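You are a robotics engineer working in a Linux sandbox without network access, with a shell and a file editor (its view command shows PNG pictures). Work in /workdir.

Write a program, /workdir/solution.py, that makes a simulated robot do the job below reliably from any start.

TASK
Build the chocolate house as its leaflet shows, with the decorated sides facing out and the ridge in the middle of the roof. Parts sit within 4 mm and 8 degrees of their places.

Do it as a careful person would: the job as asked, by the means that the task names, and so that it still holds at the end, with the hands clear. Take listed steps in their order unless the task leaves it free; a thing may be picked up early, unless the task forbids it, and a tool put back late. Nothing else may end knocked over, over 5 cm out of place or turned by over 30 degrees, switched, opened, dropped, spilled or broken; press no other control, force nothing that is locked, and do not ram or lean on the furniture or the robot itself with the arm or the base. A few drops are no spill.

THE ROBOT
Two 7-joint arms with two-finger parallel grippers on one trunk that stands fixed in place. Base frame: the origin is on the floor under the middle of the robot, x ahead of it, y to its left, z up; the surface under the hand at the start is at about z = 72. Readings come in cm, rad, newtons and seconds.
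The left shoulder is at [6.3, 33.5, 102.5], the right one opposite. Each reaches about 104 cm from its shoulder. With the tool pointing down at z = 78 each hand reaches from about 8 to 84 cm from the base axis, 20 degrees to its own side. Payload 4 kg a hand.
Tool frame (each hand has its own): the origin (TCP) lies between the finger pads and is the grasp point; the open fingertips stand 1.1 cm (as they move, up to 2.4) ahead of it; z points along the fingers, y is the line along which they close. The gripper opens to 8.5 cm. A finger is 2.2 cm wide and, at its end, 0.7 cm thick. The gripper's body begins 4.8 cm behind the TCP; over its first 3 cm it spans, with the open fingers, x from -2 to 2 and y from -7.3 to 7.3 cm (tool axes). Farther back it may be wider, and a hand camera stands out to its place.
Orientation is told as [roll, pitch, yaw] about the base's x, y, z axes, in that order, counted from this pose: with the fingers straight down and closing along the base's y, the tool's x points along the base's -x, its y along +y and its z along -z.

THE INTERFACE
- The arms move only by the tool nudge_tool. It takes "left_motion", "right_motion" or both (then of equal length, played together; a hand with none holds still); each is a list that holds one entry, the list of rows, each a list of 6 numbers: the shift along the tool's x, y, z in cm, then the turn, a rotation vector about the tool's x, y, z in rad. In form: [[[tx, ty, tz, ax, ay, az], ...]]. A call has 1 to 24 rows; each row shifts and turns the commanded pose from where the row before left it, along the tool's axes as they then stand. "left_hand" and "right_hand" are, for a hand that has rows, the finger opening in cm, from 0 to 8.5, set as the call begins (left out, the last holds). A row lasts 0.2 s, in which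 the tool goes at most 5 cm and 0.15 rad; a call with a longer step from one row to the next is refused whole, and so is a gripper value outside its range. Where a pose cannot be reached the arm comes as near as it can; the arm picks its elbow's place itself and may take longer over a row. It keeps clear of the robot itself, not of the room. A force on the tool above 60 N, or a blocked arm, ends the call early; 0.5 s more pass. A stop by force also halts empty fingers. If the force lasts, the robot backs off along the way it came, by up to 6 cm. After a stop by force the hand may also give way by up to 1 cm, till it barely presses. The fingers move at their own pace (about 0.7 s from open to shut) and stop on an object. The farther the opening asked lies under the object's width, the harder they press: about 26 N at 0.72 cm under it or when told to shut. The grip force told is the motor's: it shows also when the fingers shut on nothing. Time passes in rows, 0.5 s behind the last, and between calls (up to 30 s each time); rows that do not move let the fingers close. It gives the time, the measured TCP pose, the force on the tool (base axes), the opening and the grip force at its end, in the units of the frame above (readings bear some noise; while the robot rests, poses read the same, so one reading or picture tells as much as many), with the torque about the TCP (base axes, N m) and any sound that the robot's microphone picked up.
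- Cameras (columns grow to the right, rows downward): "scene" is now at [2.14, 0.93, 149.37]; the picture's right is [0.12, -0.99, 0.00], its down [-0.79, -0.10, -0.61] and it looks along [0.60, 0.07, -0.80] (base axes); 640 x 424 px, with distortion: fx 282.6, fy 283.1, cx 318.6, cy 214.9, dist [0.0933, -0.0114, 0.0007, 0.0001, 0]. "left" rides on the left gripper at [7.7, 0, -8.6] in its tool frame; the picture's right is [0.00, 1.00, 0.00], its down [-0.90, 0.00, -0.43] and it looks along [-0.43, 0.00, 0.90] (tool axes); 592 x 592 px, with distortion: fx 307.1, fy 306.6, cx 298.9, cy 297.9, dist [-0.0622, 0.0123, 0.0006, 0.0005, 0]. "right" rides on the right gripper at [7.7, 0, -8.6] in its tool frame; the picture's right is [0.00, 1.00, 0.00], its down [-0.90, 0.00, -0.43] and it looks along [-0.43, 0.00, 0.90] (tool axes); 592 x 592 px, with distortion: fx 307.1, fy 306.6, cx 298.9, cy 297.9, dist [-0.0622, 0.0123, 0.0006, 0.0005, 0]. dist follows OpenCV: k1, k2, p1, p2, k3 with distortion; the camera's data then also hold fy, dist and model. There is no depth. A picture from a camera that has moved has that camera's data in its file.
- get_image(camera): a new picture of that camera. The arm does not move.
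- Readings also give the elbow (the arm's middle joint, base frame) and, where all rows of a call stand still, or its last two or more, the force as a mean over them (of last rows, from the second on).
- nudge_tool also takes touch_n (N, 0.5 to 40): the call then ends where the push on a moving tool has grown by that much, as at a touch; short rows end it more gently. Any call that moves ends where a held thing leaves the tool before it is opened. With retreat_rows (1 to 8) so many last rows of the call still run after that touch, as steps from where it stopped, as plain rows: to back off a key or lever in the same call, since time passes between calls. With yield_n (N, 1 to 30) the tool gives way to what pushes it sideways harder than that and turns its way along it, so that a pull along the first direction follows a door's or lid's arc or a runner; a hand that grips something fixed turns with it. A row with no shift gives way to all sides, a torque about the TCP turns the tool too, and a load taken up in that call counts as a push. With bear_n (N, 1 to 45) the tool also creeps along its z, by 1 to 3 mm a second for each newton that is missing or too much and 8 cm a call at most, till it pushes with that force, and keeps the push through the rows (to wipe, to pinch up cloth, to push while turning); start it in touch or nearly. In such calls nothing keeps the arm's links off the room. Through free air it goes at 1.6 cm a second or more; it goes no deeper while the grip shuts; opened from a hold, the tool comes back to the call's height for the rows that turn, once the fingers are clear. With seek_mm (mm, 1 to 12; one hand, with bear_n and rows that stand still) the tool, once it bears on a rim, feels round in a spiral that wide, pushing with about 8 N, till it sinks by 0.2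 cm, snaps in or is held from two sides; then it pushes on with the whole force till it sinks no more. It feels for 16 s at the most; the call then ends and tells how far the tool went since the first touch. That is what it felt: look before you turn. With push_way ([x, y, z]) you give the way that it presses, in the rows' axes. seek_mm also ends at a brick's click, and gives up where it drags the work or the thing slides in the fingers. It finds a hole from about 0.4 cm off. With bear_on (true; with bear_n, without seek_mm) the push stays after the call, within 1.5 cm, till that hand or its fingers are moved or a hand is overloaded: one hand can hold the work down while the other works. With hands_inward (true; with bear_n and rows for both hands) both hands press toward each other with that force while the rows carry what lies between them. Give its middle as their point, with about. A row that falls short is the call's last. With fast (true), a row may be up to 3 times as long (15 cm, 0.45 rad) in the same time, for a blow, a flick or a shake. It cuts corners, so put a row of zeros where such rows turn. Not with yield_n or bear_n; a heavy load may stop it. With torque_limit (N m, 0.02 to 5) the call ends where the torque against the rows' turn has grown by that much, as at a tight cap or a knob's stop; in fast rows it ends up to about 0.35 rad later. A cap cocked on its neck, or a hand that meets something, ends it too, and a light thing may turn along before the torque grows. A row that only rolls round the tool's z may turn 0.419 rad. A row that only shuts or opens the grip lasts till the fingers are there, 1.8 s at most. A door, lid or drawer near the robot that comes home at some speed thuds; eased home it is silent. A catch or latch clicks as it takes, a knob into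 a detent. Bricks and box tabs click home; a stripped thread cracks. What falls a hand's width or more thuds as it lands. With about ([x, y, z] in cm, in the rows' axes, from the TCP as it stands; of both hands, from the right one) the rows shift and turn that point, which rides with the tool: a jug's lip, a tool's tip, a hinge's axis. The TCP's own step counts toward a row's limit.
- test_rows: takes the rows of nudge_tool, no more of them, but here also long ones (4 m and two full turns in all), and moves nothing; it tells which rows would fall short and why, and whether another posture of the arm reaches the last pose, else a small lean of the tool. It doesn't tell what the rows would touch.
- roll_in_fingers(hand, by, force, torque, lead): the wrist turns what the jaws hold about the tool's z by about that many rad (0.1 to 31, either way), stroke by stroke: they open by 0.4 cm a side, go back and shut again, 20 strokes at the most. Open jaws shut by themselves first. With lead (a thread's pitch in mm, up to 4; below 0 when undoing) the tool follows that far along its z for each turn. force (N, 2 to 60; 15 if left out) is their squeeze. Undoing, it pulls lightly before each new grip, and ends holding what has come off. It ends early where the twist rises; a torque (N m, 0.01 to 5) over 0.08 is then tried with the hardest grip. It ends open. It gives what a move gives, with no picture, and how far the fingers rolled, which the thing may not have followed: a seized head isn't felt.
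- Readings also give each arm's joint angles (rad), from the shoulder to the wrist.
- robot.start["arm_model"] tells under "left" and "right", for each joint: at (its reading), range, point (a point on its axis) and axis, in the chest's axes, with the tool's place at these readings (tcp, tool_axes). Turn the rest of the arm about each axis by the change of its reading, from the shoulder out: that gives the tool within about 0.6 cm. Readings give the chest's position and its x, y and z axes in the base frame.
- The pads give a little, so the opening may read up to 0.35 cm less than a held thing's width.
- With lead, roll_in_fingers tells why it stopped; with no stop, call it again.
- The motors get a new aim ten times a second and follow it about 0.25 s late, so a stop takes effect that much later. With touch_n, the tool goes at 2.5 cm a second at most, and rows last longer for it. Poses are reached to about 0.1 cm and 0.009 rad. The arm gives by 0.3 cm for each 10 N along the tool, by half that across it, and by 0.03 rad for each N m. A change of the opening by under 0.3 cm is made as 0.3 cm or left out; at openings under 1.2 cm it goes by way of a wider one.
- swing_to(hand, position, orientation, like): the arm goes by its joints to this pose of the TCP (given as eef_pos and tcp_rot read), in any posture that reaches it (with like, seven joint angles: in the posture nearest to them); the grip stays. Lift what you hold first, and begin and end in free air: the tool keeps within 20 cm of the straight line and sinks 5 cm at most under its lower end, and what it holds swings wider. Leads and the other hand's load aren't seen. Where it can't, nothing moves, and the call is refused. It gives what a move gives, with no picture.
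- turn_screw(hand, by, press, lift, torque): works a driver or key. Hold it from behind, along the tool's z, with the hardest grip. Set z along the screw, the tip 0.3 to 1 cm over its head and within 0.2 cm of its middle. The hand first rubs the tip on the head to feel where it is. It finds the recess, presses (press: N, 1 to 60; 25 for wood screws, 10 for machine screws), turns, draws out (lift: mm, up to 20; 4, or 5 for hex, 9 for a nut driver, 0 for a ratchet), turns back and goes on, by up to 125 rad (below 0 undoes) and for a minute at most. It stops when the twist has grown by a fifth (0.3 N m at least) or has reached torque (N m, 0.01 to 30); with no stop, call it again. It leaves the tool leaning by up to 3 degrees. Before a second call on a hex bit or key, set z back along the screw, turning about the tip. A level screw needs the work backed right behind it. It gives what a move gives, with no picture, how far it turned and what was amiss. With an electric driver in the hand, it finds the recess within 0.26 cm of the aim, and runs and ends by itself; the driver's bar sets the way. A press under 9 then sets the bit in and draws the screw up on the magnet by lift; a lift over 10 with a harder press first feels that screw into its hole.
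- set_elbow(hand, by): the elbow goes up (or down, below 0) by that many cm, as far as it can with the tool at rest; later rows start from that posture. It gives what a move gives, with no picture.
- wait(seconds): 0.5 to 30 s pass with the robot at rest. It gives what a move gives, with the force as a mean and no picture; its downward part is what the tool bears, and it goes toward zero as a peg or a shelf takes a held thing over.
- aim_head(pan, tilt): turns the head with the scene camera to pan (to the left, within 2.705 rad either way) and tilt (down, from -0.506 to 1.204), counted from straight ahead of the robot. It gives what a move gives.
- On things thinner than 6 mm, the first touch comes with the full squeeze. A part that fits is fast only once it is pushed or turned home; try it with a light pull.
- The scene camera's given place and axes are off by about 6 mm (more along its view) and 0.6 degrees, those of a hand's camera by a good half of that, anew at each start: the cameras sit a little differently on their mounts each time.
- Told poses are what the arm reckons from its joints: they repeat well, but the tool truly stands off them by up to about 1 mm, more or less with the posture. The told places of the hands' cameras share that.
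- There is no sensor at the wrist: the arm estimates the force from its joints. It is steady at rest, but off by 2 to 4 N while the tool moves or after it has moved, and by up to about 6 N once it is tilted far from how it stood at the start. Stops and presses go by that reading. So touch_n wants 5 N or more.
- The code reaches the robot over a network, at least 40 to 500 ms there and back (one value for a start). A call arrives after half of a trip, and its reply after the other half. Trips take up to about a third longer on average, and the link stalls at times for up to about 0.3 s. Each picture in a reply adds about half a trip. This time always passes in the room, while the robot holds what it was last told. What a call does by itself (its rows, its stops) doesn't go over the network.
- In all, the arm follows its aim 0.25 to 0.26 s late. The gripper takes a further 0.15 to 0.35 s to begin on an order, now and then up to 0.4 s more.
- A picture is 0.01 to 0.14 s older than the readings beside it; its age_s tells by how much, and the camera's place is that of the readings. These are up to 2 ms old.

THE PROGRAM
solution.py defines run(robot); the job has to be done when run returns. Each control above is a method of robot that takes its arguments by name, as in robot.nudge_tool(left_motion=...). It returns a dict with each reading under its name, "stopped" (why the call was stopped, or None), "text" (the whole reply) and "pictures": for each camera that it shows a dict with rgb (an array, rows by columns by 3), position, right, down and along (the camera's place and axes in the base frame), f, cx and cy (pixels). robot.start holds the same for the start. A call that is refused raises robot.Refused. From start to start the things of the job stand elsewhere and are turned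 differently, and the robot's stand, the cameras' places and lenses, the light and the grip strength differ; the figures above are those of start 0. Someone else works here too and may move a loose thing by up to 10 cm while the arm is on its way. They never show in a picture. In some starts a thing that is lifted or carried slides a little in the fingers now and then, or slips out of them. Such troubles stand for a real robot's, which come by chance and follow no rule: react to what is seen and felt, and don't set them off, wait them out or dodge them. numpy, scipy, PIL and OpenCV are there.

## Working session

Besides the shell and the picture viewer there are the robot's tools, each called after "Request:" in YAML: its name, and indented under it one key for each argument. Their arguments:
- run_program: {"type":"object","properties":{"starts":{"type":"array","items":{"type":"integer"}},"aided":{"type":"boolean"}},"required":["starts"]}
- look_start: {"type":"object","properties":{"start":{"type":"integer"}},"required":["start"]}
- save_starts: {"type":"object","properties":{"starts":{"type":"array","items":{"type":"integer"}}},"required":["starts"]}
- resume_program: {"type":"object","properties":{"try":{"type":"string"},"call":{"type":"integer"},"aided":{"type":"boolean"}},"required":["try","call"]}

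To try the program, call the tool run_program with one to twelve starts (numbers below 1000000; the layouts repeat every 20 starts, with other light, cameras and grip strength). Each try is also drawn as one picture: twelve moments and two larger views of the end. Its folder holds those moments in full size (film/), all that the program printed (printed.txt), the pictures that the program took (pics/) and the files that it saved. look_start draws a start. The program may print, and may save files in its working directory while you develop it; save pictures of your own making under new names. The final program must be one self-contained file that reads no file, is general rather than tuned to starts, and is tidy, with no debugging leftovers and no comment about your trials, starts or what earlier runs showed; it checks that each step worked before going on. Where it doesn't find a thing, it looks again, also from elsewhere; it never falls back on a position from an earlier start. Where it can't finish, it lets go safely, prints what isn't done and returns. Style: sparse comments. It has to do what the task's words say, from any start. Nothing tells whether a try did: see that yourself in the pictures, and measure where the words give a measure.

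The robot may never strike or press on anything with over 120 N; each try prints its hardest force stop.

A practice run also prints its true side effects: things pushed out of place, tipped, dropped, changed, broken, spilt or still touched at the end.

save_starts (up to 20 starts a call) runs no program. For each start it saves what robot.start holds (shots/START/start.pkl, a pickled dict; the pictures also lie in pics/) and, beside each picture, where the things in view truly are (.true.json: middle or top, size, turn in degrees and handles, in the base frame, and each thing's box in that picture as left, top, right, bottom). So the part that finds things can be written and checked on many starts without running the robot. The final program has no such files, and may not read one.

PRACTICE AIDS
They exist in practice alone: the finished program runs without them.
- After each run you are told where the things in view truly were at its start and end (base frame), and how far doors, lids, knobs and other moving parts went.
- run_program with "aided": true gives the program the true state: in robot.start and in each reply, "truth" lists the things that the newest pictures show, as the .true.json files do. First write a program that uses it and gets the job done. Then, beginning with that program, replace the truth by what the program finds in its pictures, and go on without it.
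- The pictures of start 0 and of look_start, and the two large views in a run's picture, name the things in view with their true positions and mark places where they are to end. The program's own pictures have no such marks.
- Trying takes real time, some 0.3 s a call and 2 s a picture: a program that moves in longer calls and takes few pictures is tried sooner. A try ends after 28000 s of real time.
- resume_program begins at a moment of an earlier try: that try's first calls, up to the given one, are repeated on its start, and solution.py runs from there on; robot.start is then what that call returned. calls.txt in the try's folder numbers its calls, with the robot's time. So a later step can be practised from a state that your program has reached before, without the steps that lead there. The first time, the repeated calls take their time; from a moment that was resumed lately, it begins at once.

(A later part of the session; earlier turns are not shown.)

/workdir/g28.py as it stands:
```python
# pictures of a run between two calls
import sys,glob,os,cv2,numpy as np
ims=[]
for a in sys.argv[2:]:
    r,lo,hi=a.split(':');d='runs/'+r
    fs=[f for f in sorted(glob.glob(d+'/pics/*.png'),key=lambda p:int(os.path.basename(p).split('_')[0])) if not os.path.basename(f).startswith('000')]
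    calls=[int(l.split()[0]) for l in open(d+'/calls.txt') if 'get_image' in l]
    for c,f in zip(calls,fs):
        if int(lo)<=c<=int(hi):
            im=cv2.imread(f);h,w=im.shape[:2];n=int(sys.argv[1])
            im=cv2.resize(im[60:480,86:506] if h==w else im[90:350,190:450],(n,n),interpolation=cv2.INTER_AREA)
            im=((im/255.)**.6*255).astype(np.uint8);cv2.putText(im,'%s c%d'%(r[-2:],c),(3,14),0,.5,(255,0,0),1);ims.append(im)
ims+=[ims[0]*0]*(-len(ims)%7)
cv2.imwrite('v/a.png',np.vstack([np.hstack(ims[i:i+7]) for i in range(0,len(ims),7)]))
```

```bash
cd /workdir && awk -F'[][ ]' '$2>=346 && $2<=530' runs/050_start2077/log.txt | grep -E "FOUND|PUSH|TROUBLE|Trouble|touched|REVIEW|PLAN|CHOOSE|TAKE|PUT|take|put|advance|left the|thud|HOLD" | cut -c1-200 | head -70; OMP_NUM_THREADS=1 python3 g28.py 230 050_start2077:350:440 050_start2077:503:547
```

```text
[349 794s] TROUBLE in take the tree slipped out of the fingers
[362 844s] FOUND tree [34.61 30.93 76.41] [ 0.97 -0.25  0.  ] [-0. -0.  1.] TRUE off [-0.09  0.03  0.01] yaw -109.0/-104 tilt 0/0
[362 844s] CHOOSE#877 1.6s
[362 844s] TAKE#878 tree left cost 1.0 lean 0  at [34.52 30.95 73.61] grip [-0.09  0.55  3.29] [ 0.04 -0.26 -0.97] [0.99 0.16 0.  ] q [ 0.08  0.68 -0.01  2.12  0.05  0.61  0.04] -> [ 0.37  0.8  -0.06 
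[371 879s] PUT#894 tree base [-8.2 -2.6  0. ] q [ 0.37  0.8  -0.06  1.76 -0.42  0.52 -1.62] FACE 0.40
[374 885s]     nudge l 17 [55.04 25.84 86.5 ] d [ 10.55 -19.49  -2.41] err [ 5.89 15.29  5.52] 50.1 q [ 0.37  0.72  0.49  1.5  -0.44  1.14 -0.46] w 1.6 F [-1.5, -0.4, 1.6] stopped in row 10 (left hand
[375 886s] TROUBLE in travel the tree slipped out of the fingers
[375 886s] REVIEW
[394 950s] FOUND tree [56.04 42.03 73.54] [-0.05 -0.74 -0.67] [ 0.98  0.1  -0.18] TRUE off [-0.06 -0.07  0.04] yaw 88.0/-73 tilt 100/100
[394 950s] CHOOSE#966 10.2s
[394 950s] TAKE#967 tree left cost 0.7 lean 0  at [53.25 41.74 74.06] grip [ 1.04 -1.04  1.2 ] [-0.71  0.71 -0.  ] [0.71 0.71 0.  ] q [-0.19  0.92  0.01  1.46 -0.03  0.95  0.11] -> [-0.19  0.92  0.01 
[399 977s] TROUBLE in take the left hand touched something
[411 1028s] FOUND tree [59.03 37.36 73.54] [ 0.74 -0.54  0.4 ] [ 0.64  0.75 -0.18] TRUE off [-0.07 -0.04  0.04] yaw -58.0/118 tilt 100/100
[411 1028s] CHOOSE#1034 2.4s
[411 1028s] TAKE#1035 tree left cost 5.3 lean 0  at [57.22 35.22 74.05] grip [1.85 0.29 2.28] [-0.86 -0.14 -0.5 ] [-0.16  0.99  0.  ] q [-0.41  1.22 -0.06  1.   -0.47  1.48 -0.27] -> [-0.36  1.18 -0.4
[423 1065s] PUT#1046 tree base [-8.2 -2.6  0. ] q [-0.36  1.18 -0.49  1.84 -1.1   0.67  2.75] FACE 0.60
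[428 1074s]  HOLD#1058  [ 0.11 -0.07 -0.05] [-0.6 -0.6 -0. ] TRUE off [-0.06 -0.   -0.07] yaw -103.0/80 tilt 1/0
[431 1080s]  HOLD#1068  [-0.02 -0.    0.02] [0.3 0.2 0. ] TRUE off [-0.03 -0.11 -0.03] yaw -103.0/81 tilt 1/1
[436 1087s]  HOLD#1082  [-0.02  0.02  0.01] [ 0.2 -0.1  0. ] TRUE off [-0.01 -0.01 -0.09] yaw -103.0/81 tilt 0/0
[441 1094s]  HOLD#1096  [-0.02  0.01 -0.01] [-0.   0.1 -0. ] TRUE off [-0.03 -0.1  -0.03] yaw -103.0/81 tilt 0/0
[446 1102s]  HOLD#1110  [0.03 0.01 0.02] [ 0.  -0.1  0. ] TRUE off [ 0.   -0.12 -0.09] yaw -103.0/81 tilt 0/0
[449 1106s]  HOLD#1124  [-0.02 -0.04 -0.04] [-0.   0.3 -0. ] TRUE off [-0.   -0.01 -0.06] yaw -103.0/81 tilt 0/1
[454 1113s]  HOLD#1138  [0.02 0.01 0.03] [ 0.  -0.4  0. ] TRUE off [-0.06 -0.03 -0.05] yaw -103.0/81 tilt 0/0
[459 1120s]  HOLD#1152  [-0.02 -0.   -0.03] [ 0.1 -0.1 -0. ] TRUE off [-0.05 -0.07 -0.04] yaw -103.0/81 tilt 1/1
[464 1127s]  HOLD#1166  [ 0.02  0.02 -0.01] [0.4 0.4 0. ] TRUE off [-0.07 -0.   -0.1 ] yaw -103.0/81 tilt 0/1
[467 1131s]  HOLD#1180  [-0.01 -0.01  0.03] [-0.2 -0.4 -0. ] TRUE off [-0.06 -0.04 -0.11] yaw -103.0/81 tilt 1/1
[472 1137s]  HOLD#1194  [-0.    0.01  0.04] [-0.2 -0.1 -0. ] TRUE off [ 0.02 -0.09 -0.03] yaw -104.0/80 tilt 0/0
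[475 1141s]  HOLD#1208  [ 0.   -0.01 -0.04] [ 0.1  0.  -0. ] TRUE off [-0.05 -0.06 -0.07] yaw -103.0/81 tilt 0/0
[480 1148s]  HOLD#1222  [ 0.02 -0.04 -0.01] [-0.   0.1 -0. ] TRUE off [-0.04 -0.09 -0.11] yaw -103.0/81 tilt 0/1
[483 1152s]  HOLD#1236  [0.02 0.05 0.01] [ 0.3 -0.3  0. ] TRUE off [-0.05 -0.03 -0.08] yaw -103.0/82 tilt 1/1
[488 1158s]  HOLD#1250  [-0.02 -0.02 -0.01] [-0.3  0.2 -0. ] TRUE off [-0.02 -0.05 -0.09] yaw -103.0/81 tilt 1/1
[491 1163s]  HOLD#1264  [ 0.   -0.   -0.01] [-0.1  0.  -0. ] TRUE off [-0.   -0.08 -0.01] yaw -103.0/81 tilt 0/0
[496 1169s]  HOLD#1278  [0.04 0.02 0.02] [ 0.1 -0.1  0. ] TRUE off [-0.01 -0.05 -0.08] yaw -103.0/81 tilt 1/1
[499 1173s]  HOLD#1292  [-0.07  0.   -0.01] [ 0. -0. -0.] TRUE off [-0.08 -0.07 -0.06] yaw -103.0/81 tilt 0/1
[504 1180s]  HOLD#1306  [ 0.   -0.01  0.01] [ 0.  -0.1 -0. ] TRUE off [-0.08 -0.07 -0.03] yaw -103.0/81 tilt 0/0
[507 1184s]  HOLD#1320  [ 0.01 -0.01  0.  ] [-0.1  0.  -0. ] TRUE off [-0.   -0.02 -0.08] yaw -103.0/81 tilt 0/0
[510 1191s] TROUBLE in put the tree does not go in
[518 1213s] CHOOSE#1440 6.5s
[518 1213s] TROUBLE in advance there is no grip for the tree
[518 1213s] REVIEW
[522 1243s] CHOOSE#1446 6.4s
[522 1243s] TROUBLE in advance there is no grip for the tree
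[522 1243s] CHOOSE#1447 6.3s
[522 1243s] TROUBLE in advance there is no grip for the tree
[522 1243s] CHOOSE#1448 6.3s
[522 1243s] TROUBLE in advance there is no grip for the tree
[522 1243s] REVIEW
[524 1264s] CHOOSE#1454 6.1s
[524 1264s] TROUBLE in advance there is no grip for the tree
[528 1283s] CHOOSE#1517 6.1s
[528 1283s] TROUBLE in advance there is no grip for the tree
[528 1283s] CHOOSE#1518 6.2s
[528 1283s] TROUBLE in advance there is no grip for the tree
[528 1283s] REVIEW
```

View /workdir/v/a.png

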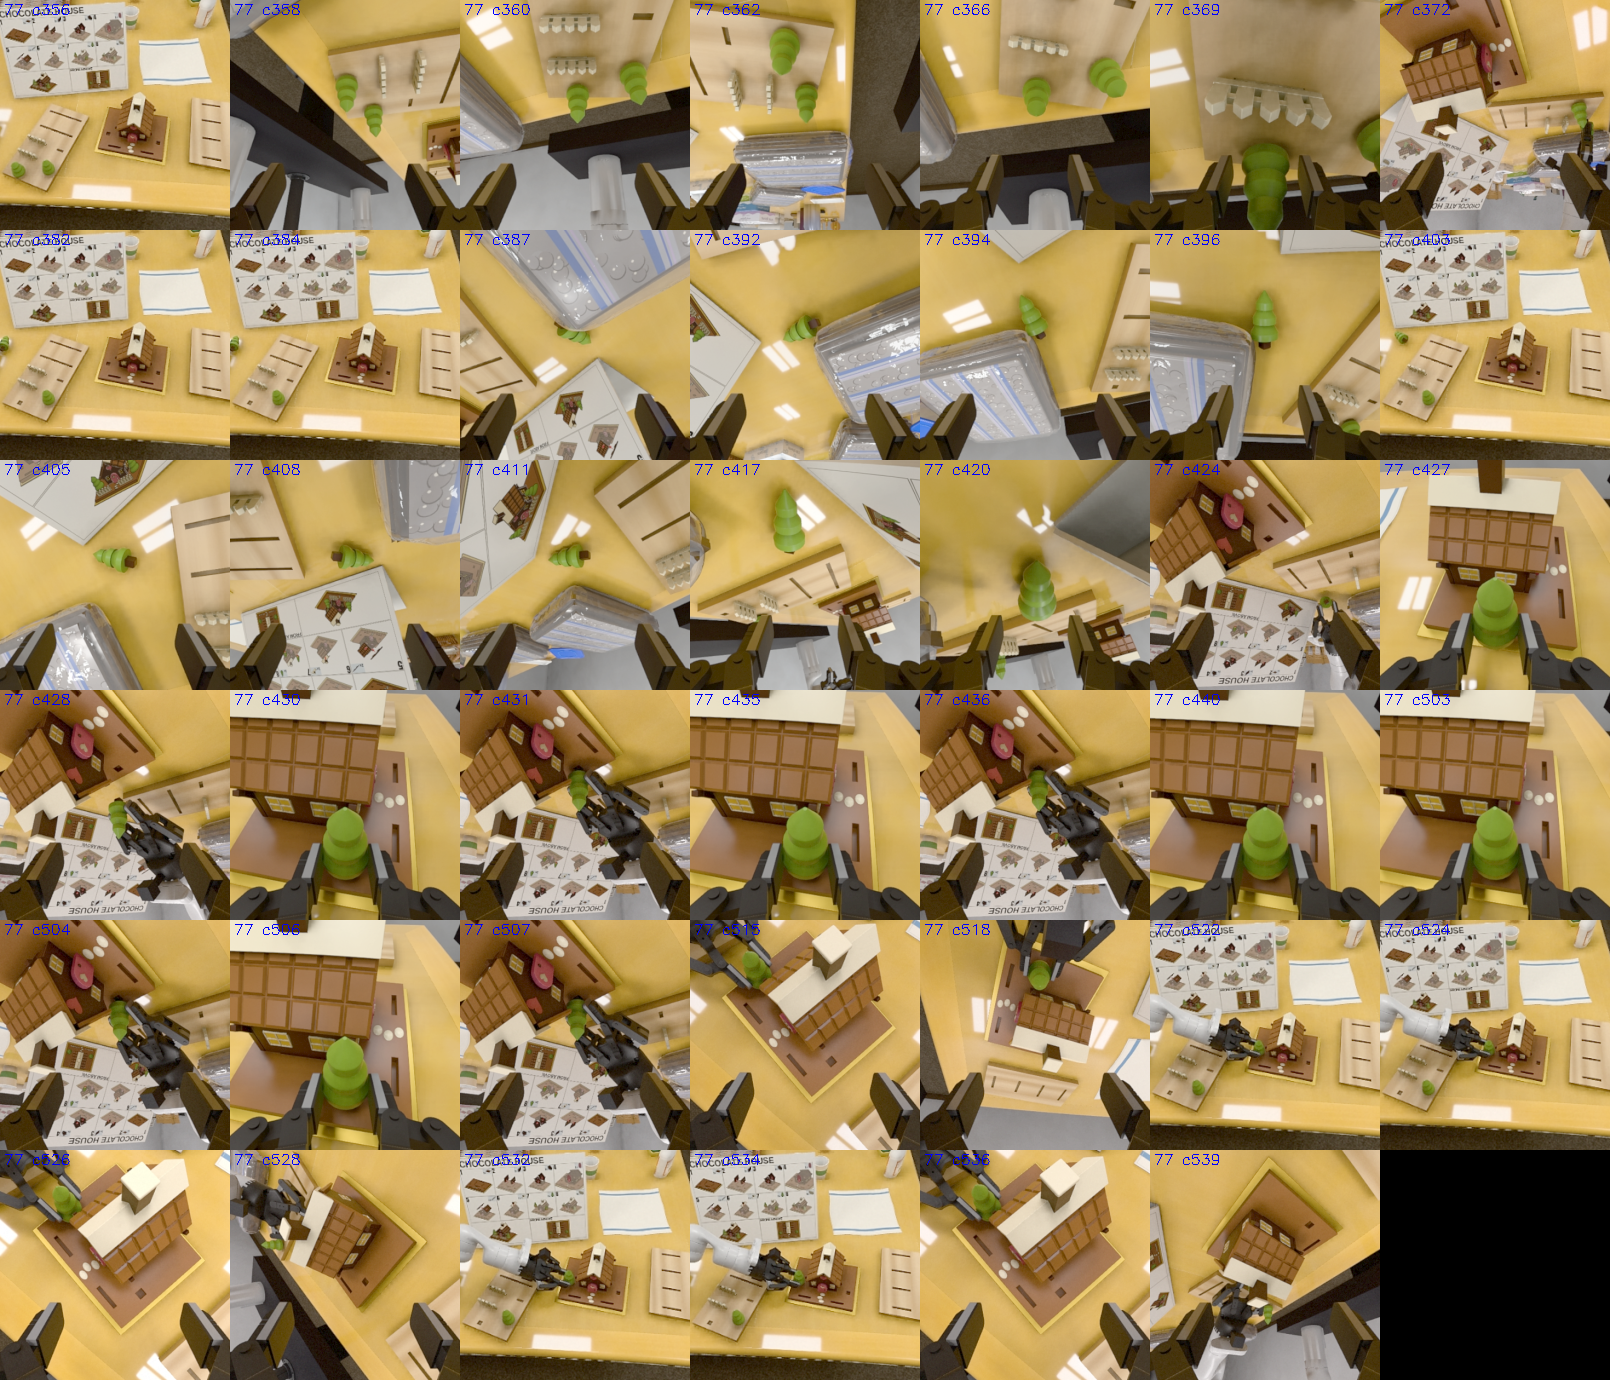

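```bash
cd /workdir && cp final_v11.py solution.py && ls && wc -l src/*.py final_v11.py && cat mk.sh && cat src/z_dev.py | head -80
```

```text
__pycache__
all.txt
b1.py
b10.py
b11.py
b2.py
b3.py
b4.pkl
b4.py
b5.py
b6.py
b6.txt
b7.py
b8.py
b9.py
b9_a.txt
b9_b.txt
b9_old_a.txt
b9_old_b.txt
ba0.py
bad.txt
bf.py
bf_11_0.txt
bf_11_1.txt
bf_12_0.txt
bf_12_1.txt
bf_13_0.txt
bf_13_1.txt
cam.py
cen.pkl
cen.py
cen.txt
cen2.py
cen3.py
cen3.txt
drops.pkl
drops.py
drops2.pkl
drops2.py
dv.py
e1.py
ed.py
edges.pkl
eps
ev.py
ex2.py
ex_head.py
expo.pkl
fake.py
fake10
final_v10.py
final_v11.py
final_v5.py
final_v6.py
final_v7.py
final_v8.py
final_v9.py
fk.sh
g1.py
g10.py
g11.py
g12.py
g13.py
g14.py
g15.py
g16.py
g17.py
g2.py
g20.py
g21.py
g22.py
g23.py
g24.py
g25.py
g26.py
g27.py
g28.py
g29.py
g3.py
g30.py
g31.py
g32.py
g33.py
g34.py
g35.py
g36.py
g37.py
g38.py
g39.py
g4.py
g40.py
g41.py
g42.py
g43.py
g44.py
g45.py
g46.py
g47.py
g48.py
g49.py
g5.py
g50.py
g51.py
g52.py
g53.py
g54.py
g55.py
g6.py
g60.py
g61.py
g62.py
g63.py
g64.py
g65.py
g66.py
g7.py
g70.py
g71.py
g72.py
g73.py
g74.py
g75.py
g76.py
g77.py
g78.py
g8.py
g9.py
geo.py
lg.sh
m1.py
m2.py
mk.sh
mountR0.npy
o1.txt
o2.txt
pics
rp.py
runs
s1.py
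shots
sl.sh
solution.py
src
src_a
src_v1
src_v10
src_v11
src_v2
src_v3
src_v4
src_v5
src_v6
src_v7
src_v8
src_v9
st.py
start0
t1.py
t17.py
t18.py
t19.py
t2.py
t20.py
t3.py
t4.py
t5.py
t6.py
t7.py
v
x_drag.py
x_drop.py
x_leaf.py
x_res.py
x_res2.py
x_res3.py
   381 src/a_geom.py
   420 src/b_vision.py
   143 src/c_arm.py
   457 src/d_plan.py
   724 src/e_build.py
   166 src/z_dev.py
  2094 final_v11.py
  4385 total
#!/bin/bash
cd /workdir
if [ "$1" = final ]; then cat src/[a-g]*.py > solution.py; else cat src/[a-g]*.py src/z_dev.py > solution.py; fi
python3 -m py_compile solution.py && wc -l solution.py

# ---- DEV
import pickle as _pk, time as _tm, traceback as _tb, io as _io
np.set_printoptions(precision=2, suppress=True, linewidth=200)
_D = dict(npic=0, nfit=0, ncall=0, t=0, truth=None, b=None)
_log = open("log.txt", "w")
def LOG(*a):
    print("[%d %.0fs]" % (_D["ncall"], _D["t"]), *a, file=_log, flush=True)
_CL = ("Shape", "Thing", "Picture", "Arm", "Builder", "Grip", "Seat", "Plan")
def _plain(o, memo):
    if id(o) in memo: return memo[id(o)]
    if isinstance(o, Shape):
        for n, s in SHAPES.items():
            if s is o: return ("@shape", n)
        if hasattr(o, "key"): return ("@gripper", o.key)
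    if isinstance(o, (_Robot, Colours)): return None
    if type(o).__name__ in _CL:
        r = memo[id(o)] = {"@": type(o).__name__}
        for k, v in o.__dict__.items():
            r[k] = ("@rgb", o.idx) if k == "rgb" else None if k.startswith("_") else _plain(v, memo)
        return r
    if isinstance(o, dict): return {"@dict": [(_plain(k, memo), _plain(v, memo)) for k, v in o.items()]}
    if isinstance(o, set): return {"@set": [_plain(v, memo) for v in o]}
    if isinstance(o, (list, tuple)): return [_plain(v, memo) for v in o]
    return None if callable(o) else o
_snaps = open("snaps.pkl", "wb")
def SNAP(tag, **k):
    _D["nfit"] += 1
    _pk.dump((_D["nfit"], tag, _plain(dict(k, call=_D["ncall"]), {})), _snaps); _snaps.flush()
    return _D["nfit"]
_g0 = gripper
def gripper(o):
    s = _g0(o); s.key = o; return s
_pi = Picture.__init__
def _pinit(self, data, *a):
    _pi(self, data, *a); self.idx = _D["npic"]
Picture.__init__ = _pinit
_rng = np.random.default_rng(); _dropped = set(); _said = []
NDROP = 3
_w = np.array([.7, .7, 1, 1, 3, .7, .7, .7, .7, .7, 2, 2]); DROP_AT = set(_rng.choice(12, NDROP, False, _w / _w.sum()))
MODES = ["travel", "early", "early"]; MISPLACE = []
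def _maybe_drop(s, n, k):
    b = _D["b"]; arm = next((a for a in b.arms if a.held and a.side + "_motion" in k), None) if n == "nudge_tool" else None
    if not arm or len(b.built) not in DROP_AT: return None
    key = arm.side + "_motion"; rows = k[key][0]; mode = _D.setdefault(("mode", len(b.built)), _rng.choice(MODES))
    if mode == "travel" and (not _D.get("trav") or len(rows) < 6 or "touch_n" in k): return None
    if mode == "hover" and (k.get("touch_n") != 9 or len(rows) < 4): return None
    if mode == "early" and len(rows) < 3: return None
    DROP_AT.discard(len(b.built)); i = int(_rng.integers(1, len(rows)))
    s.r.nudge_tool(**{key: [rows[:i]]}); s.r.nudge_tool(**{key: [rows[i:i + 1 + 2 * (mode == "travel")]], arm.side + "_hand": min(8.5, arm.width + 1.4)})
    if mode != "travel":
        s.r.nudge_tool(**{key: [[list(arm.pose[2, :3] * 1.5) + [0, 0, 0]] * 3]}); _D["ncall"] += 1
    o = s.r.nudge_tool(**{key: [[[0] * 6] * 4], arm.side + "_hand": 0}); _D["ncall"] += 2
    o["stopped"] = "DEV DROP"; _D["forced"] = 1; print("[%d] DROP" % _D["ncall"], mode, arm.held.name, end="; ")
    return o
def _misplace(s, p):
    if p.part.name == "ridge" and MISPLACE: p.seat.local = p.seat.local @ shift(y=MISPLACE.pop()); print("MISPLACE", end="; ")
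class _Robot:
    def __init__(s, r): s.r = r; s.start = r.start; s.Refused = r.Refused
    def __getattr__(s, n):
        def f(**k):
            try: o = _maybe_drop(s, n, k) or getattr(s.r, n)(**k)
            except s.Refused as e:
                LOG("  REFUSED", n, e); raise
            _D["ncall"] += 1; _D["t"] = o.get("time", _D["t"])
            if n == "get_image":
                _D["npic"] += 1
                if "truth" in o: _D["truth"] = o["truth"]; SNAP("truth", idx=_D["npic"], truth=repr(o["truth"]))
            else:
                for arm in _D["b"].arms:
                    h = arm.side
                    if h + "_motion" in k or k.get("hand") == h:
                        e = ""
                        if h + "_motion" in k:
                            T = arm.pose
                            for r in k[h + "_motion"][0]: T = T @ twist(r)
                            R = Rot.from_euler("xyz", o[h + "_tcp_rot"]).as_matrix() @ DOWN
                            e = "d %s err %s %.1f" % (T[:3, 3] - arm.pose[:3, 3], o[h + "_eef_pos"] - T[:3, 3], apart(T, frame(R))[1])
                        snd = [l for l in o.get("text", "").split("\n") if "sound" in l or "heard" in l]
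                        LOG("   ", n[:5], h[0], len(k[h + "_motion"][0]) if h + "_motion" in k else "", np.array(o[h + "_eef_pos"]), e, "q", np.array(o[h + "_joint angles"]), "w", o[h + "_width"], "F", o[h + "_ft_force"], (o["stopped"] or "")[:110], *snd)
```

```bash
cd /workdir && cat src/e_build.py
```

```text
# ---------------------------------------------------------------- getting about

class Robot:
    """The two arms and the things that they know of."""

    def __init__(self, robot):
        self.robot = robot
        self.arms = left, right = Arm(robot, "left"), Arm(robot, "right")
        left.other, right.other = right, left
        self.things = []
        for name in ("base", "roof holder", "wall holder", "leaflet", "ridge"):
            thing = Thing(name, spot(55, 0, z=TABLE_Z), berth=1.0 * (name == "leaflet"))
            thing.lost = True
            self.things += [thing] + [Thing(part, spot(x, y), thing) for part, x, y in STOCK.get(name, [])]
        self.base, self.edge = self.things[0], None

    def room(self):
        return [t for t in self.things if not t.lost and not t.root.lost]

    def obstacles(self, arm, with_other=True):
        return [t for t in self.room() if t is not arm.held] + [arm.other.hand, *arm.other.links] * with_other

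    def travel(self, arm, goal, q, opening=None):
        way = route(arm, goal, q, self.obstacles(arm), opening, self.edge)
        for mover in (arm.other, arm, arm.other):
            if way is None and self.park(mover):
                way = route(arm, goal, q, self.obstacles(arm), opening, self.edge)
        if way is None and arm.held:
            way = route(arm, goal, q, self.obstacles(arm))
        if way is None:
            raise Trouble(f"there is no clear way for the {arm.side} arm")
        poses, joints = way
        if not near(arm.pose, poses[0], 0.5, 2) and not arm.move(poses[0], step=2.0):
            raise Trouble(f"the {arm.side} arm met something")
        if not arm.move(poses[1:], opening=opening):
            raise Trouble(f"the {arm.side} arm met something")
        if not near(arm.pose, poses[-1], 0.8, 3) or (not arm.held and abs(arm.joints - joints).max() > 0.6):
            arm.swing(poses[-1], joints)
        if not near(arm.pose, poses[-1], 0.8, 3):
            raise Trouble(f"the {arm.side} arm fell short")
        if not near(poses[-1], goal, 0.1, 1):
            self.creep(arm, goal)

    def approach(self, arm, T, q, opening=None, height=0.0):
        """Travels to free air near the pose."""
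        others = self.obstacles(arm, arm.other.held is not None)
        for goal, joints in exits(arm, T, arm.solve(T, q)[0][0], others, 2.5, opening, height):
            return self.travel(arm, goal, joints, opening)
        raise Trouble(f"the {arm.side} hand cannot get to its work")

    def creep(self, arm, poses):
        start = arm.pose
        if not arm.move(poses, step=0.5, touch_n=9):
            arm.move(between(arm.pose, start, int(apart(arm.pose, start)[0] / 2) + 1)[0], step=0.5)
            raise Trouble(f"the {arm.side} hand touched something")

    def park(self, arm):
        """Takes the arm out to its side, with a part no farther than the table goes; returns whether it moved."""
        goal, q = arm.parked, arm.PARKED
        if arm.held:
            goal = frame(arm.pose[:3, :3], (self.base.middle[0] - 8, self.base.middle[1] + 18 * arm.outward, TABLE_Z + 22))
            q = arm.solve(goal, arm.joints)[0][0]
        way = None if near(arm.pose, goal, 3, 10) else route(arm, goal, q, self.obstacles(arm), edge=self.edge)
        return way is not None and arm.move(way[0][0], step=2.0) and arm.move(way[0][1:])

    def clear_view(self):
        for arm in self.arms + self.arms[:1]:
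            if not arm.held:
                self.park(arm)

    def watch(self, arm, ghost, merit, elevations, keep_off=(), aside=-99):
        """Brings the arm's camera to where it would see most of the ghost, weighing directions by their merit.
        Its wrist stays so far to its own side. Returns whether there was such a place."""
        target = apply(ghost.pose, ghost.shape.centre * (1, 1, 0.5))
        obstacles = self.obstacles(arm) + list(keep_off)
        scene = [t for t in self.obstacles(arm.other, False) if not near(t.pose, ghost.pose, 0.1, 1)] + [*keep_off[:1], ghost]

        def worth(T, q, cost):
            way = apply(T, arm.camera[:3, 3]) - target
            return merit(unit(way)) / norm(way) / (1 + 0.15 * cost + 0.05 * norm(q - arm.joints))

        def seen(T):
            camera = copy(arm.lens)
            camera.told, camera.bodies = T @ arm.camera, [(gripper(8.5), T)]
            return 5 + len(Edges(camera, [ghost], scene).pixels)

        def free(T, q, _):
            bodies = arm.bodies(T, q, 8.5)
            return ((apply(T, -20 * Z) - target)[1] * arm.outward > aside
                    and clearance(bodies, [], 10) >= 10 and clearance(bodies, obstacles, 4) >= 4)

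        views = sorted(viewpoints(arm, target, (27, 34, 41), elevations), key=lambda view: -worth(*view))
        views = [(arm.pose, arm.joints, -1)] * (arm.width > 8) + views
        best = [(seen(T) * worth(T, q, cost), T, q) for T, q, cost in islice((v for v in views if free(*v)), 60)]
        for _, T, q in sorted(best, key=lambda b: -b[0])[:6]:
            if T is not arm.pose and route(arm, T, q, self.obstacles(arm), 8.5):
                self.travel(arm, T, q, 8.5)
            if near(arm.pose, T, 1, 4):
                return True
        return False


# ---------------------------------------------------------------- finding and measuring

def level(node):
    """Puts a board's model flat on the table."""
    T = node.local
    node.local = spot(T[0, 3], T[1, 3], np.degrees(np.arctan2(T[1, 0], T[0, 0])),
                      TABLE_Z - (node.shape.low[2] if node.shape else 0))


def enough(thing):
    """The share of a thing's edges that has to show; those of the pale leaflet are faint."""
    return 0.45 if thing.name == "leaflet" else 0.6


class Surveyor(Robot):
    """Keeps the models of the things where the things are."""

    def __init__(self, robot):
        super().__init__(robot)
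        self.head = Thing("mount", np.eye(4))
        self.seen, self.outset = set(), None

    def overview(self, pan=0.05):
        self.robot.aim_head(pan=pan, tilt=0.92)
        return Picture(self.robot.get_image(camera="scene")["pictures"]["scene"], self.head, self.arms[0].both())

    def locate(self, thing, pictures, reach, overviews=()):
        """Searches the pictures for a thing within reach of where it was, and puts its model at the likeliest pose.
        Returns the share of its edges that show there. Of the overviews, only the colours count."""
        group = [t for t in self.things if t.rides_on(thing) and (t is thing or not t.lost)]
        scene = [t for t in self.room() if t not in group]
        boards = [t for t in scene if t.name in ("base", *STOCK)]
        part, was = thing.name in PINCHES, thing.pose
        dropped = part and thing in self.seen
        step = 1.2 if part else 2.5
        places = thing.middle[:2] + list(product(np.arange(-(reach // step), reach // step + 1) * step, repeat=2))
        places = np.c_[places, np.full(len(places), TABLE_Z)]
        for board in boards * dropped:
            places[(abs(apply(inv(board.pose), places)) < board.shape.high)[:, :2].all(1), 2] = board.pose[2, 3]
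        moves = np.tile(np.eye(4), (len(places), 1, 1))
        moves[:, :3, 3] = places
        yaws = range(-165, 0, 15) if thing.name == "leaflet" else range(0, 360, 15)
        groups = [moves @ turn("z", yaw) @ T for T in postures(thing.shape, dropped) for yaw in yaws]
        sway = spread((0.6, 0.6, 0.5), (9, 9, 6)) if dropped else spread((step / 2, step / 2, 0), (0, 0, 6))
        views = [Colours(p, scene) for p in (*overviews, *pictures)]
        bodies = [(t.shape, inv(was) @ t.pose) for t in group]
        rests = [was, *niches(thing, self.base, scene)] if dropped else []
        if dropped and self.outset:
            views[0].discount(self.outset)

        def doubles(T):
            """Whether the pose only covers a like part that is known to be there."""
            return any(norm([np.cross(unit(t.middle - view.eye), apply(T, t.shape.centre) - t.middle) for view in views]) < 0.9
                       for t in scene if t.name == thing.name)

        def judge(T):
            self.place(thing, T)
            free = {thing: spread(0.4, 5)} if dropped else {thing.root: spread((0.5, 0.5, 0), (0, 0, 2))}
            edges = share(fit(pictures, group, scene + group, free, list(free)))
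            lifted = raised(thing.pose, 0.5 + TAB * (thing.pose[2, 2] > 0.9))
            if dropped and len(pictures) > 1 and clearance([(thing.shape, lifted)], boards, 0.1) <= 0:
                edges /= 2
            score = rating(views, bodies, thing.pose) * edges ** 2
            return (score, edges, thing.pose) if score > 0 and not doubles(thing.pose) else (0, 0, was)

        found = [f for f in scan(views, bodies, groups + [T[None] for T in rests], sway, 4 * dropped) if not doubles(f[1])]
        found = leaders(found, thing.shape, 6, 3 * dropped)
        likely = [T for score, T in found if score > (max(0, 0.4 * found[0][0]) if dropped else max(8, 0.6 * found[0][0]))]
        likely += [T for T in rests if near(raised(T, (was - T)[2, 3]), was, 3, 30)]
        best = max([(0, 0, was)] + [judge(T) for T in likely], key=first)
        if dropped and best[0]:
            best = max([best] + [judge(best[2] @ flipped(thing.name, axis)) for axis in "xyz"], key=first)
        self.place(thing, best[2])
        return best[1]

    def place(self, thing, pose):
        if thing.name in PINCHES:
            thing.set_down(pose)
        else:
            thing.local = pose

    def find(self, thing):
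        """Looks for a lost thing with the head, then with a hand from one side after another.
        A part that has fallen must show in three pictures of a hand; one not seen yet is first sought near the base."""
        fallen = thing.name in PINCHES and thing in self.seen
        was, searches = raised(thing.pose, fallen * min(0, TABLE_Z + 4 - thing.middle[2])), [(0.05, 48)]
        if thing in self.seen:
            searches = [(0.05, 22), (0.25, 8)]
        elif thing.name in PINCHES:
            was, searches = spot(*self.base.middle[:2], z=TABLE_Z), [(0.05, 28)]
        for pan, reach in searches + [(-0.15, 48)]:
            self.clear_view()
            self.place(thing, was)
            overviews, pictures = [self.overview(pan)], []
            edges = self.locate(thing, overviews, reach)
            for looks_left in range(5, -1, -1):
                if edges > enough(thing) and len(pictures) >= 3 * fallen:
                    thing.lost = False
                    self.seen.update(t for t in self.things if t.rides_on(thing))
                    return self.settle(thing, pictures, was) if fallen else None
                if edges < 0.4:
                    self.place(thing, was)
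                if looks_left:
                    pictures = pictures[-2:] + self.look_at(thing, pictures)
                    around = 5 if edges > 0.5 else 16 if fallen else 28
                    edges = self.locate(thing, pictures, around, overviews * fallen) if pictures else 0
        self.place(thing, was)
        raise Stuck(f"the {thing.name} is not to be found")

    def look_at(self, thing, earlier):
        """A picture of the thing by the nearer free hand, from another side than the earlier ones."""
        def merit(direction):
            fresh = min([norm(direction - unit(p.pose[:3, 3] - thing.middle)) for p in earlier] + [0.8])
            return fresh ** 2 * (1.5 - (thing.name == "tree") * direction @ thing.pose[:3, 2])

        for arm in sorted(self.arms, key=lambda arm: abs(arm.points[1, 1] - thing.middle[1])):
            if not arm.held and self.watch(arm, Thing(thing.name, thing.pose), merit, (45, 60, 75)):
                return [arm.picture()]
        return []

    def settle(self, part, pictures, was):
        """Refines the pose of a fallen part, a tree's by the corners of its trunk, and rests it on what is under it.
        A slab's ends look alike; they are taken to have changed their way least."""
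        faces_right = grooves_in_front if part.name == "roof slab" else decor_in_front
        if part.name not in SYMMETRY and not faces_right(pictures, part, self.room()):
            part.set_down(part.pose @ flipped(part.name, "z"))
        if part.name == "roof slab" and part.pose[:3, 0] @ was[:3, 0] < 0:
            part.set_down(part.pose @ flipped(part.name, "y"))
        start, best = part.pose, (-1, None)
        for spin in range(0, 90, 9) if part.name == "tree" else [0]:
            part.set_down(start @ turn("z", spin))
            hits = fit(pictures, [part], self.room(), {part: spread(0.2, 3)})[part][0]
            best = max(best, (hits, part.pose), key=first)
        others = [t for t in self.room() if t is not part]
        clear = [height for height in np.arange(-0.3, 0.35, 0.04)
                 if clearance([(part.shape, raised(best[1], height + 0.04))], others, 0.1) > 0.02]
        part.set_down(raised(best[1], clear[0] if clear and clear[0] > -0.3 else 0))

    def measure(self, pictures, board, reach, depth=0.12):
        """Fits the board with all on it, as the first picture's arm reckons; raises Trouble if it has moved."""
        things = [t for t in self.room() if t.rides_on(board)]
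        level(board)
        free = {board: spread((reach, reach, depth), (0.25, 0.25, 4 * reach))}
        free.update((p.slack, spread(0.2, 0.35)) for p in pictures[1:])
        start, was, fits = [node.local for node in free], board.local, []
        for searching in (False, True):
            for picture, node, local in zip(pictures, free, start):
                node.local = local
                if searching:
                    fit([picture], things, self.room(), {node: free[node]}, [node], (5, 3))
            found = fit(pictures, things, self.room(), free)
            fits.append((share(found) - 0.01 * searching, [node.local for node in free]))
        edges, locals_ = max(fits, key=first)
        for node, local in zip(free, locals_):
            node.local = local
        if edges < 0.68 and board.shape:
            fitted, board.local = board.local, was
            again = self.locate(board, pictures, 13)
            if again < edges + 0.1:
                board.local = fitted
            edges = max(edges, again)
        if edges < 0.5:
            board.local, (board if board.shape else things[0]).lost = was, True
            raise Trouble(f"the {things[0].name} is not where it was")
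        if not near(board.local, was, 2.2, 8):
            raise Trouble(f"the {things[0].name} has moved")

    def review(self, picture=None):
        """Checks with the head whether anything stands elsewhere now."""
        if not picture:
            self.clear_view()
            picture = self.overview()
        for root in {t.root: None for t in self.room() if t.root.name != "hand"}:
            things, was = [t for t in self.room() if t.rides_on(root)], root.local
            found = fit([picture], things, self.room(), {root: spread((0.7, 0.7, 0), (0, 0, 2))}, [root])
< truncated lines 279-401 >
...          self.travel(giver, *plan.meeting)
        elif (part.middle - arm.other.pose[:3, 3])[1] * arm.outward < 12:
            self.park(arm.other)
        part.tried += [tool()[:3, 2]] * part.loose
        opening = min(8.5, round(grip.opening + 0.25 * abs(plan.lean), 1))
        self.approach(arm, tool() @ grip.away, plan.pick_q, opening, 0 if giver else 8)
        if plan.seat and not giver:
            self.post_watcher(plan)
        aside = self.leaning(part, grip, look(0.6))
        if aside:
            arm.set_fingers(min(8.5, round(opening + 2.2 * aside, 1)))
        arm.move(between(arm.pose, tool() @ grip.away, 2)[0], step=2.0)
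        close_in([tool() @ grip.away] + [tool()] * (not part.loose and not giver))
        if part.loose or giver:
            look(0.35)
            close_in([tool() @ grip.away, tool()])
        elif not aside:
            look(0.25)
        if not near(arm.pose, tool(), 1.0, 5):
            raise Trouble(f"the {part.name} has moved")
        if not near(arm.pose, tool(), 0.2, 1.2):
            arm.move(tool(), step=0.5)
        arm.shut()
        if abs(arm.width - grip.width) > 0.35 and not (giver and giver.width < EMPTY < arm.width):
            self.release(arm, grip)
            part.lost = not giver
            raise Trouble(f"the fingers missed the {part.name}")
        up = Z if part.loose else part.pose[:3, 2] - np.radians(plan.lean) * part.pose[:3, 1]
        part.local = part.local @ turn("x", plan.lean)
        if giver:
            giver.let_go()
        self.clasp(arm, part, grip)
        if giver:
            self.release(giver, giver.grip)
        else:
            arm.move(shift(*1.5 * up) @ arm.pose, step=0.6)

    def leaning(self, part, grip, pictures):
        """How far a part in a holder leans toward a finger, if that matters. Closing fingers set it upright."""
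        seen = self.seen_at(part, pictures) if part.root.name in STOCK else None
        aside = 0.0 if seen is None else abs((inv(part.pose @ grip.pose) @ seen @ grip.pose)[1, 3])
        return float(aside) if aside > 0.3 else 0.0

    def clasp(self, arm, part, grip):
        """The part rides with the hand from now on, squared by the pads."""
        pads = Thing("pads", shift(z=fingertip(grip.width) - 1.2), arm.hand)
        ideal = inv(grip.pose)
        off = untwist(inv(pads.pose) @ part.pose @ inv(ideal) @ pads.local) * (1, 0, 1, 0, 1, 0)
        part.parent, part.local = pads, twist(off) @ inv(pads.local) @ ideal
        arm.held, arm.grip, part.tried, part.pushed = part, grip, [], np.zeros(3)
        self.spins = cycle(self.SPINS)

    def release(self, arm, grip):
        if arm.held:
            arm.let_go()
        arm.set_fingers(grip.opening)
        arm.move(arm.pose @ grip.away, step=0.6)

    def post_watcher(self, plan):
        """Brings the other hand's camera to where it will see the part over its seat."""
        arm = plan.arm
        end = plan.seat.hover @ (inv(arm.load[1]) if arm.held else plan.grip.pose)
        poses, joints = sweep(arm, arm.pose, arm.joints, raised(end, 6), plan.put_q)
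        keep_off = [ghost for T, q in [(end, plan.put_q), *zip(poses[::-5], joints[::-5])]
                    for ghost in ghosts(arm.bodies(T, q, plan.grip.opening))]
        plan.watched = self.watch(arm.other, Thing(plan.part.name, plan.seat.hover),
                                  lambda direction: 0.1 + min(0.7, abs(direction @ end[:3, 1])), (25, 36, 47), keep_off, 14)
        if not plan.watched:
            self.park(arm.other)

    def put(self, plan):
        arm, part, seat = plan.arm, plan.part, plan.seat

        def tool(pose):
            return pose @ inv(part.pose) @ arm.pose

        def look(reach):
            pictures = [arm.picture(), arm.other.picture() if plan.watched else self.overview()]
            self.measure(pictures, seat.board, reach)
            return pictures

        def check_grip(reach):
            if self.check_hold(arm, look(reach)) and Plan(arm, part, [seat], self.room()).cost == np.inf:
                raise Trouble(f"the {part.name} has slid in the fingers")

        def home():
            sunk = apply(part.pose, part.shape.centre)[2] - apply(seat.pose, part.shape.centre)[2] < 0.35
            return sunk and (part.name == "tree" or near(part.pose, seat.pose, 0.6, 4.5))

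        def lower(offset):
            arm.move(tool(raised(seat.pose, 0.0 if seat.slotted else 0.08) @ offset), step=0.2, touch_n=6)
            return home()

        def insert(offset):
            """A part that meets the slot's rim can give way in the fingers unfelt; that must still show once it is lifted."""
            above, hold = arm.pose, part.parent.local
            if not lower(offset):
                return False
            self.check_hold(arm, look(0.25))
            if home():
                return True
            arm.move(above, step=0.5)
            part.parent.local = hold
            return not self.check_hold(arm, look(0.25)) and lower(offset)

        def offer(offset):
            for _ in range(3):
                check_grip(0.25)
                close = near(part.pose, seat.hover @ offset, 0.3, 1.5)
                arm.move(tool(seat.hover @ offset), step=0.5)
                if close:
                    break
            above, inside = arm.pose, False
            try:
                inside = insert(offset)
            finally:
                if not inside:
                    arm.move(above, step=0.5)
            return inside

        post = arm.other.pose
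        if plan.watched:
            self.measure([arm.other.picture()], seat.board, 0.3)
        self.approach(arm, tool(seat.entry), plan.put_q, height=2.5)
        if not plan.watched or not near(arm.other.pose, post, 1, 4):
            self.post_watcher(plan)
        check_grip(0.6)
        self.creep(arm, [tool(seat.entry), tool(seat.hover)])
        if not any(offer(spot(*offset)) for offset in self.OFFERS):
            if part.name == "tree":
                part.local = part.local @ turn("z", next(self.spins))
            raise Trouble(f"the {part.name} does not go in")
        self.release(arm, arm.grip)
        self.lodge(part, seat)
        self.check_seated([part], look(0.25))

    def seen_at(self, part, pictures):
        """Where the pictures show the part; None if not near where it should be. Nothing holds the ridge lengthwise."""
        local = part.local
        if part.name == "ridge":
            fit(pictures, [part], self.room(), {part: spread((0.06, 0.25, 0.06), 1)}, [part])
        agrees = refit(pictures, part, part, self.room(), spread(0.06, 1), [spread(0.25, 3), spread(0.5, 8)])
        pose, part.local = part.pose, local
        return pose if agrees > 0.35 else None

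    def check_seated(self, parts, pictures):
        """Counts a part as lost if it seems out of place in the pictures, and then in new ones that are aimed at it."""
        for part in [part for part in parts if not sits(part, self.seen_at(part, pictures), part.pose)]:
            pose = self.seen_at(part, self.close_look(part) or pictures)
            if not sits(part, pose, part.pose):
                self.built = {place: t for place, t in self.built.items() if t is not part}
                part.set_down(part.pose if pose is None else pose)
                part.lost = True
        for part in parts:
            if part.lost:
                raise Trouble(f"the {part.name} does not sit right")

    def close_look(self, thing):
        self.clear_view()
        pictures = self.look_at(thing, [])
        pictures += self.look_at(thing, pictures)
        if pictures:
            self.measure(pictures, thing.root, 0.6)
        return pictures

    def make_room(self, part):
        """Pushes a fallen part, or what is in the way, aside; the part has to be looked for anew then."""
        push = best_push(self.arms, part, self.room(), self.outset)
        try:
            if push:
                self.shove(push)
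        finally:
            part.lost = True

    def shove(self, push):
        arm, thing = push.arm, push.thing
        self.park(arm.other)
        self.approach(arm, thing.pose @ push.path[0], push.q, 0.0, 5)
        if thing.loose:
            self.measure([arm.picture()], thing.root, 0.4)
        above, start, *_, end, _ = thing.pose @ push.path
        self.creep(arm, [above, start])
        arm.move(end, step=0.3, touch_n=10)
        self.place(thing, shift(*(arm.pose - end)[:2, 3]) @ push.result)
        thing.pushed = unit(push.step)
        for board in push.boards:
            board.leeway -= norm(push.step)
        back = shift(*-0.5 * thing.pushed) @ arm.pose
        arm.move([back, back @ shift(z=-3)], step=0.5)
        self.review()

    def adopt(self, part):
        """A part that has been found anew may sit in its place in the house, or in a holder's slot."""
        choices = [seat for place in self.open_places() if PLACES[place][0] == part.name for seat in seats(self.base, place)]
        for seat in choices + spare_seats(part, self.room()):
            if part.loose and sits(part, part.pose, seat.board.pose @ seat.rest):
                self.lodge(part, seat)

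    def lodge(self, part, seat):
        part.parent, part.local = seat.board, seat.rest
        if seat.place is not None:
            self.built[seat.place] = part

    def best_plan(self, arms, part, choices):
        return min((Plan(arm, part, choices, self.room()) for arm in arms), key=lambda plan: plan.cost)

    def plan_for(self, arms, part, choices):
        """The best plan to get the part to one of the seats, if need be by way of a holder's slot."""
        plan = self.best_plan(arms, part, choices)
        if plan.cost < 8:
            return plan
        others = [t for t in self.room() if t is not part]
        stages = spare_seats(part, self.room())
        for seat in stages:
            seat.cost += min(Plan(arm, Thing(part.name, seat.rest, seat.board), choices, others).cost for arm in self.arms)
        return self.best_plan(arms, part, choices + [seat for seat in stages if seat.cost < np.inf])

    def retrieval(self, parts, choices):
        """The plan for one of the like parts that lies loose, or else for one that stands in its way."""
        for part in (t for t in parts if t.loose):
            plan = self.plan_for(self.arms, part, choices)
            if plan.cost >= 25:
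                plan = self.best_plan(self.arms, part, [])
            if plan.cost < np.inf:
                return plan
        free = [seat for seat in choices if gap(part.shape, [seat.pose, seat.entry], part.shape, part.pose, 1) >= 1]
        twins = [self.best_plan(self.arms, t, free) for t in parts if free and not t.loose and beside(part, t)]
        return min([plan, *twins], key=lambda plan: plan.cost)

    def choose(self, places):
        """The plan for the next part of a step. A part that is held or has fallen goes first; one that is held
        out of turn goes back into a holder."""
        parts = [t for t in self.room() if t.name == PLACES[places[0]][0] and t not in self.built.values()]
        choices = [seat for place in places for seat in seats(self.base, place)]
        for arm in self.arms:
            if arm.held:
                choices = [seat for place in places for seat in seats(self.base, place, (0, -3.5, 3.5))]
                if arm.held not in parts:
                    choices = spare_seats(arm.held, self.room())
                plan = self.plan_for([arm], arm.held, choices)
                return plan if plan.cost < 25 else self.plan_for([arm.other], arm.held, choices)
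        if any(part.loose for part in parts):
            return self.retrieval(parts, choices)
        plans = {(i, k): self.best_plan(self.arms, part, seats(self.base, place))
                 for i, part in enumerate(parts) for k, place in enumerate(places)}

        def total(key):
            rest = plans.get((1 - key[0], 1 - key[1]))
            return plans[key].cost + (0.9 * min(rest.cost, 50) if rest else 0)

        plan = plans[min(plans, key=total)]
        return plan if plan.cost < np.inf else min((self.plan_for(self.arms, t, choices) for t in parts), key=lambda p: p.cost)

    def open_places(self):
        return [place for place in range(len(PLACES)) if place not in self.built]

    def advance(self):
        """Does the next thing that is needed; returns whether the house is finished."""
        for thing in sorted(self.things, key=lambda t: -t.middle[2] if t.name in PINCHES else -np.inf):
            if thing.lost:
                self.find(thing)
                self.adopt(thing)
        if not all(arm.calibrated for arm in self.arms):
            for arm in self.arms:
                if not arm.calibrated:
                    self.calibrate(arm)
            self.calibrate_head()
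        places = self.open_places()
        if not places:
            self.inspect()
            return True
        plan = self.choose([place for place in places if PLACES[place][0] == PLACES[places[0]][0]])
        if plan.cost == np.inf:
            if plan.part.loose:
                self.make_room(plan.part)
            raise Trouble(f"there is no grip for the {plan.part.name}")
        if not plan.arm.held:
            self.take(plan)
        if plan.seat:
            self.put(plan)
        return False

    def inspect(self):
        pictures = self.close_look(self.base)
        if pictures:
            self.check_seated(list(self.built.values()), pictures)

    def build(self):
        tries, trouble = Counter(), None
        while True:
            stage = len(self.built)
            tries[stage] += 1
            if tries[stage] > 16:
                raise Stuck(trouble or "no try brought it further")
            try:
                if trouble and tries[stage] % 3 == 0:
                    self.review()
                if trouble and tries[stage] % 5 == 0 and not any(thing.lost for thing in self.things):
                    self.inspect()
                if self.advance():
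                    return
            except Trouble as cause:
                trouble = cause

    def stand_down(self):
        """Lowers what a hand still holds till it rests, lets it go, and takes the hands away."""
        for arm in self.arms:
            with suppress(Trouble):
                if arm.held:
                    height = apply(arm.held.pose, arm.held.shape.corners)[:, 2].min() - TABLE_Z
                    arm.move(raised(arm.pose, -height), step=0.4, touch_n=6)
                    self.release(arm, arm.grip)
        self.clear_view()


def run(robot):
    builder = Builder(robot)
    try:
        builder.build()
    except (Stuck, robot.Refused) as cause:
        missing = [PLACES[place][0] for place in builder.open_places()]
        print(f"Not finished: {cause}. Not in place: {', '.join(missing) or 'none that is known'}.")
    finally:
        builder.stand_down()
```

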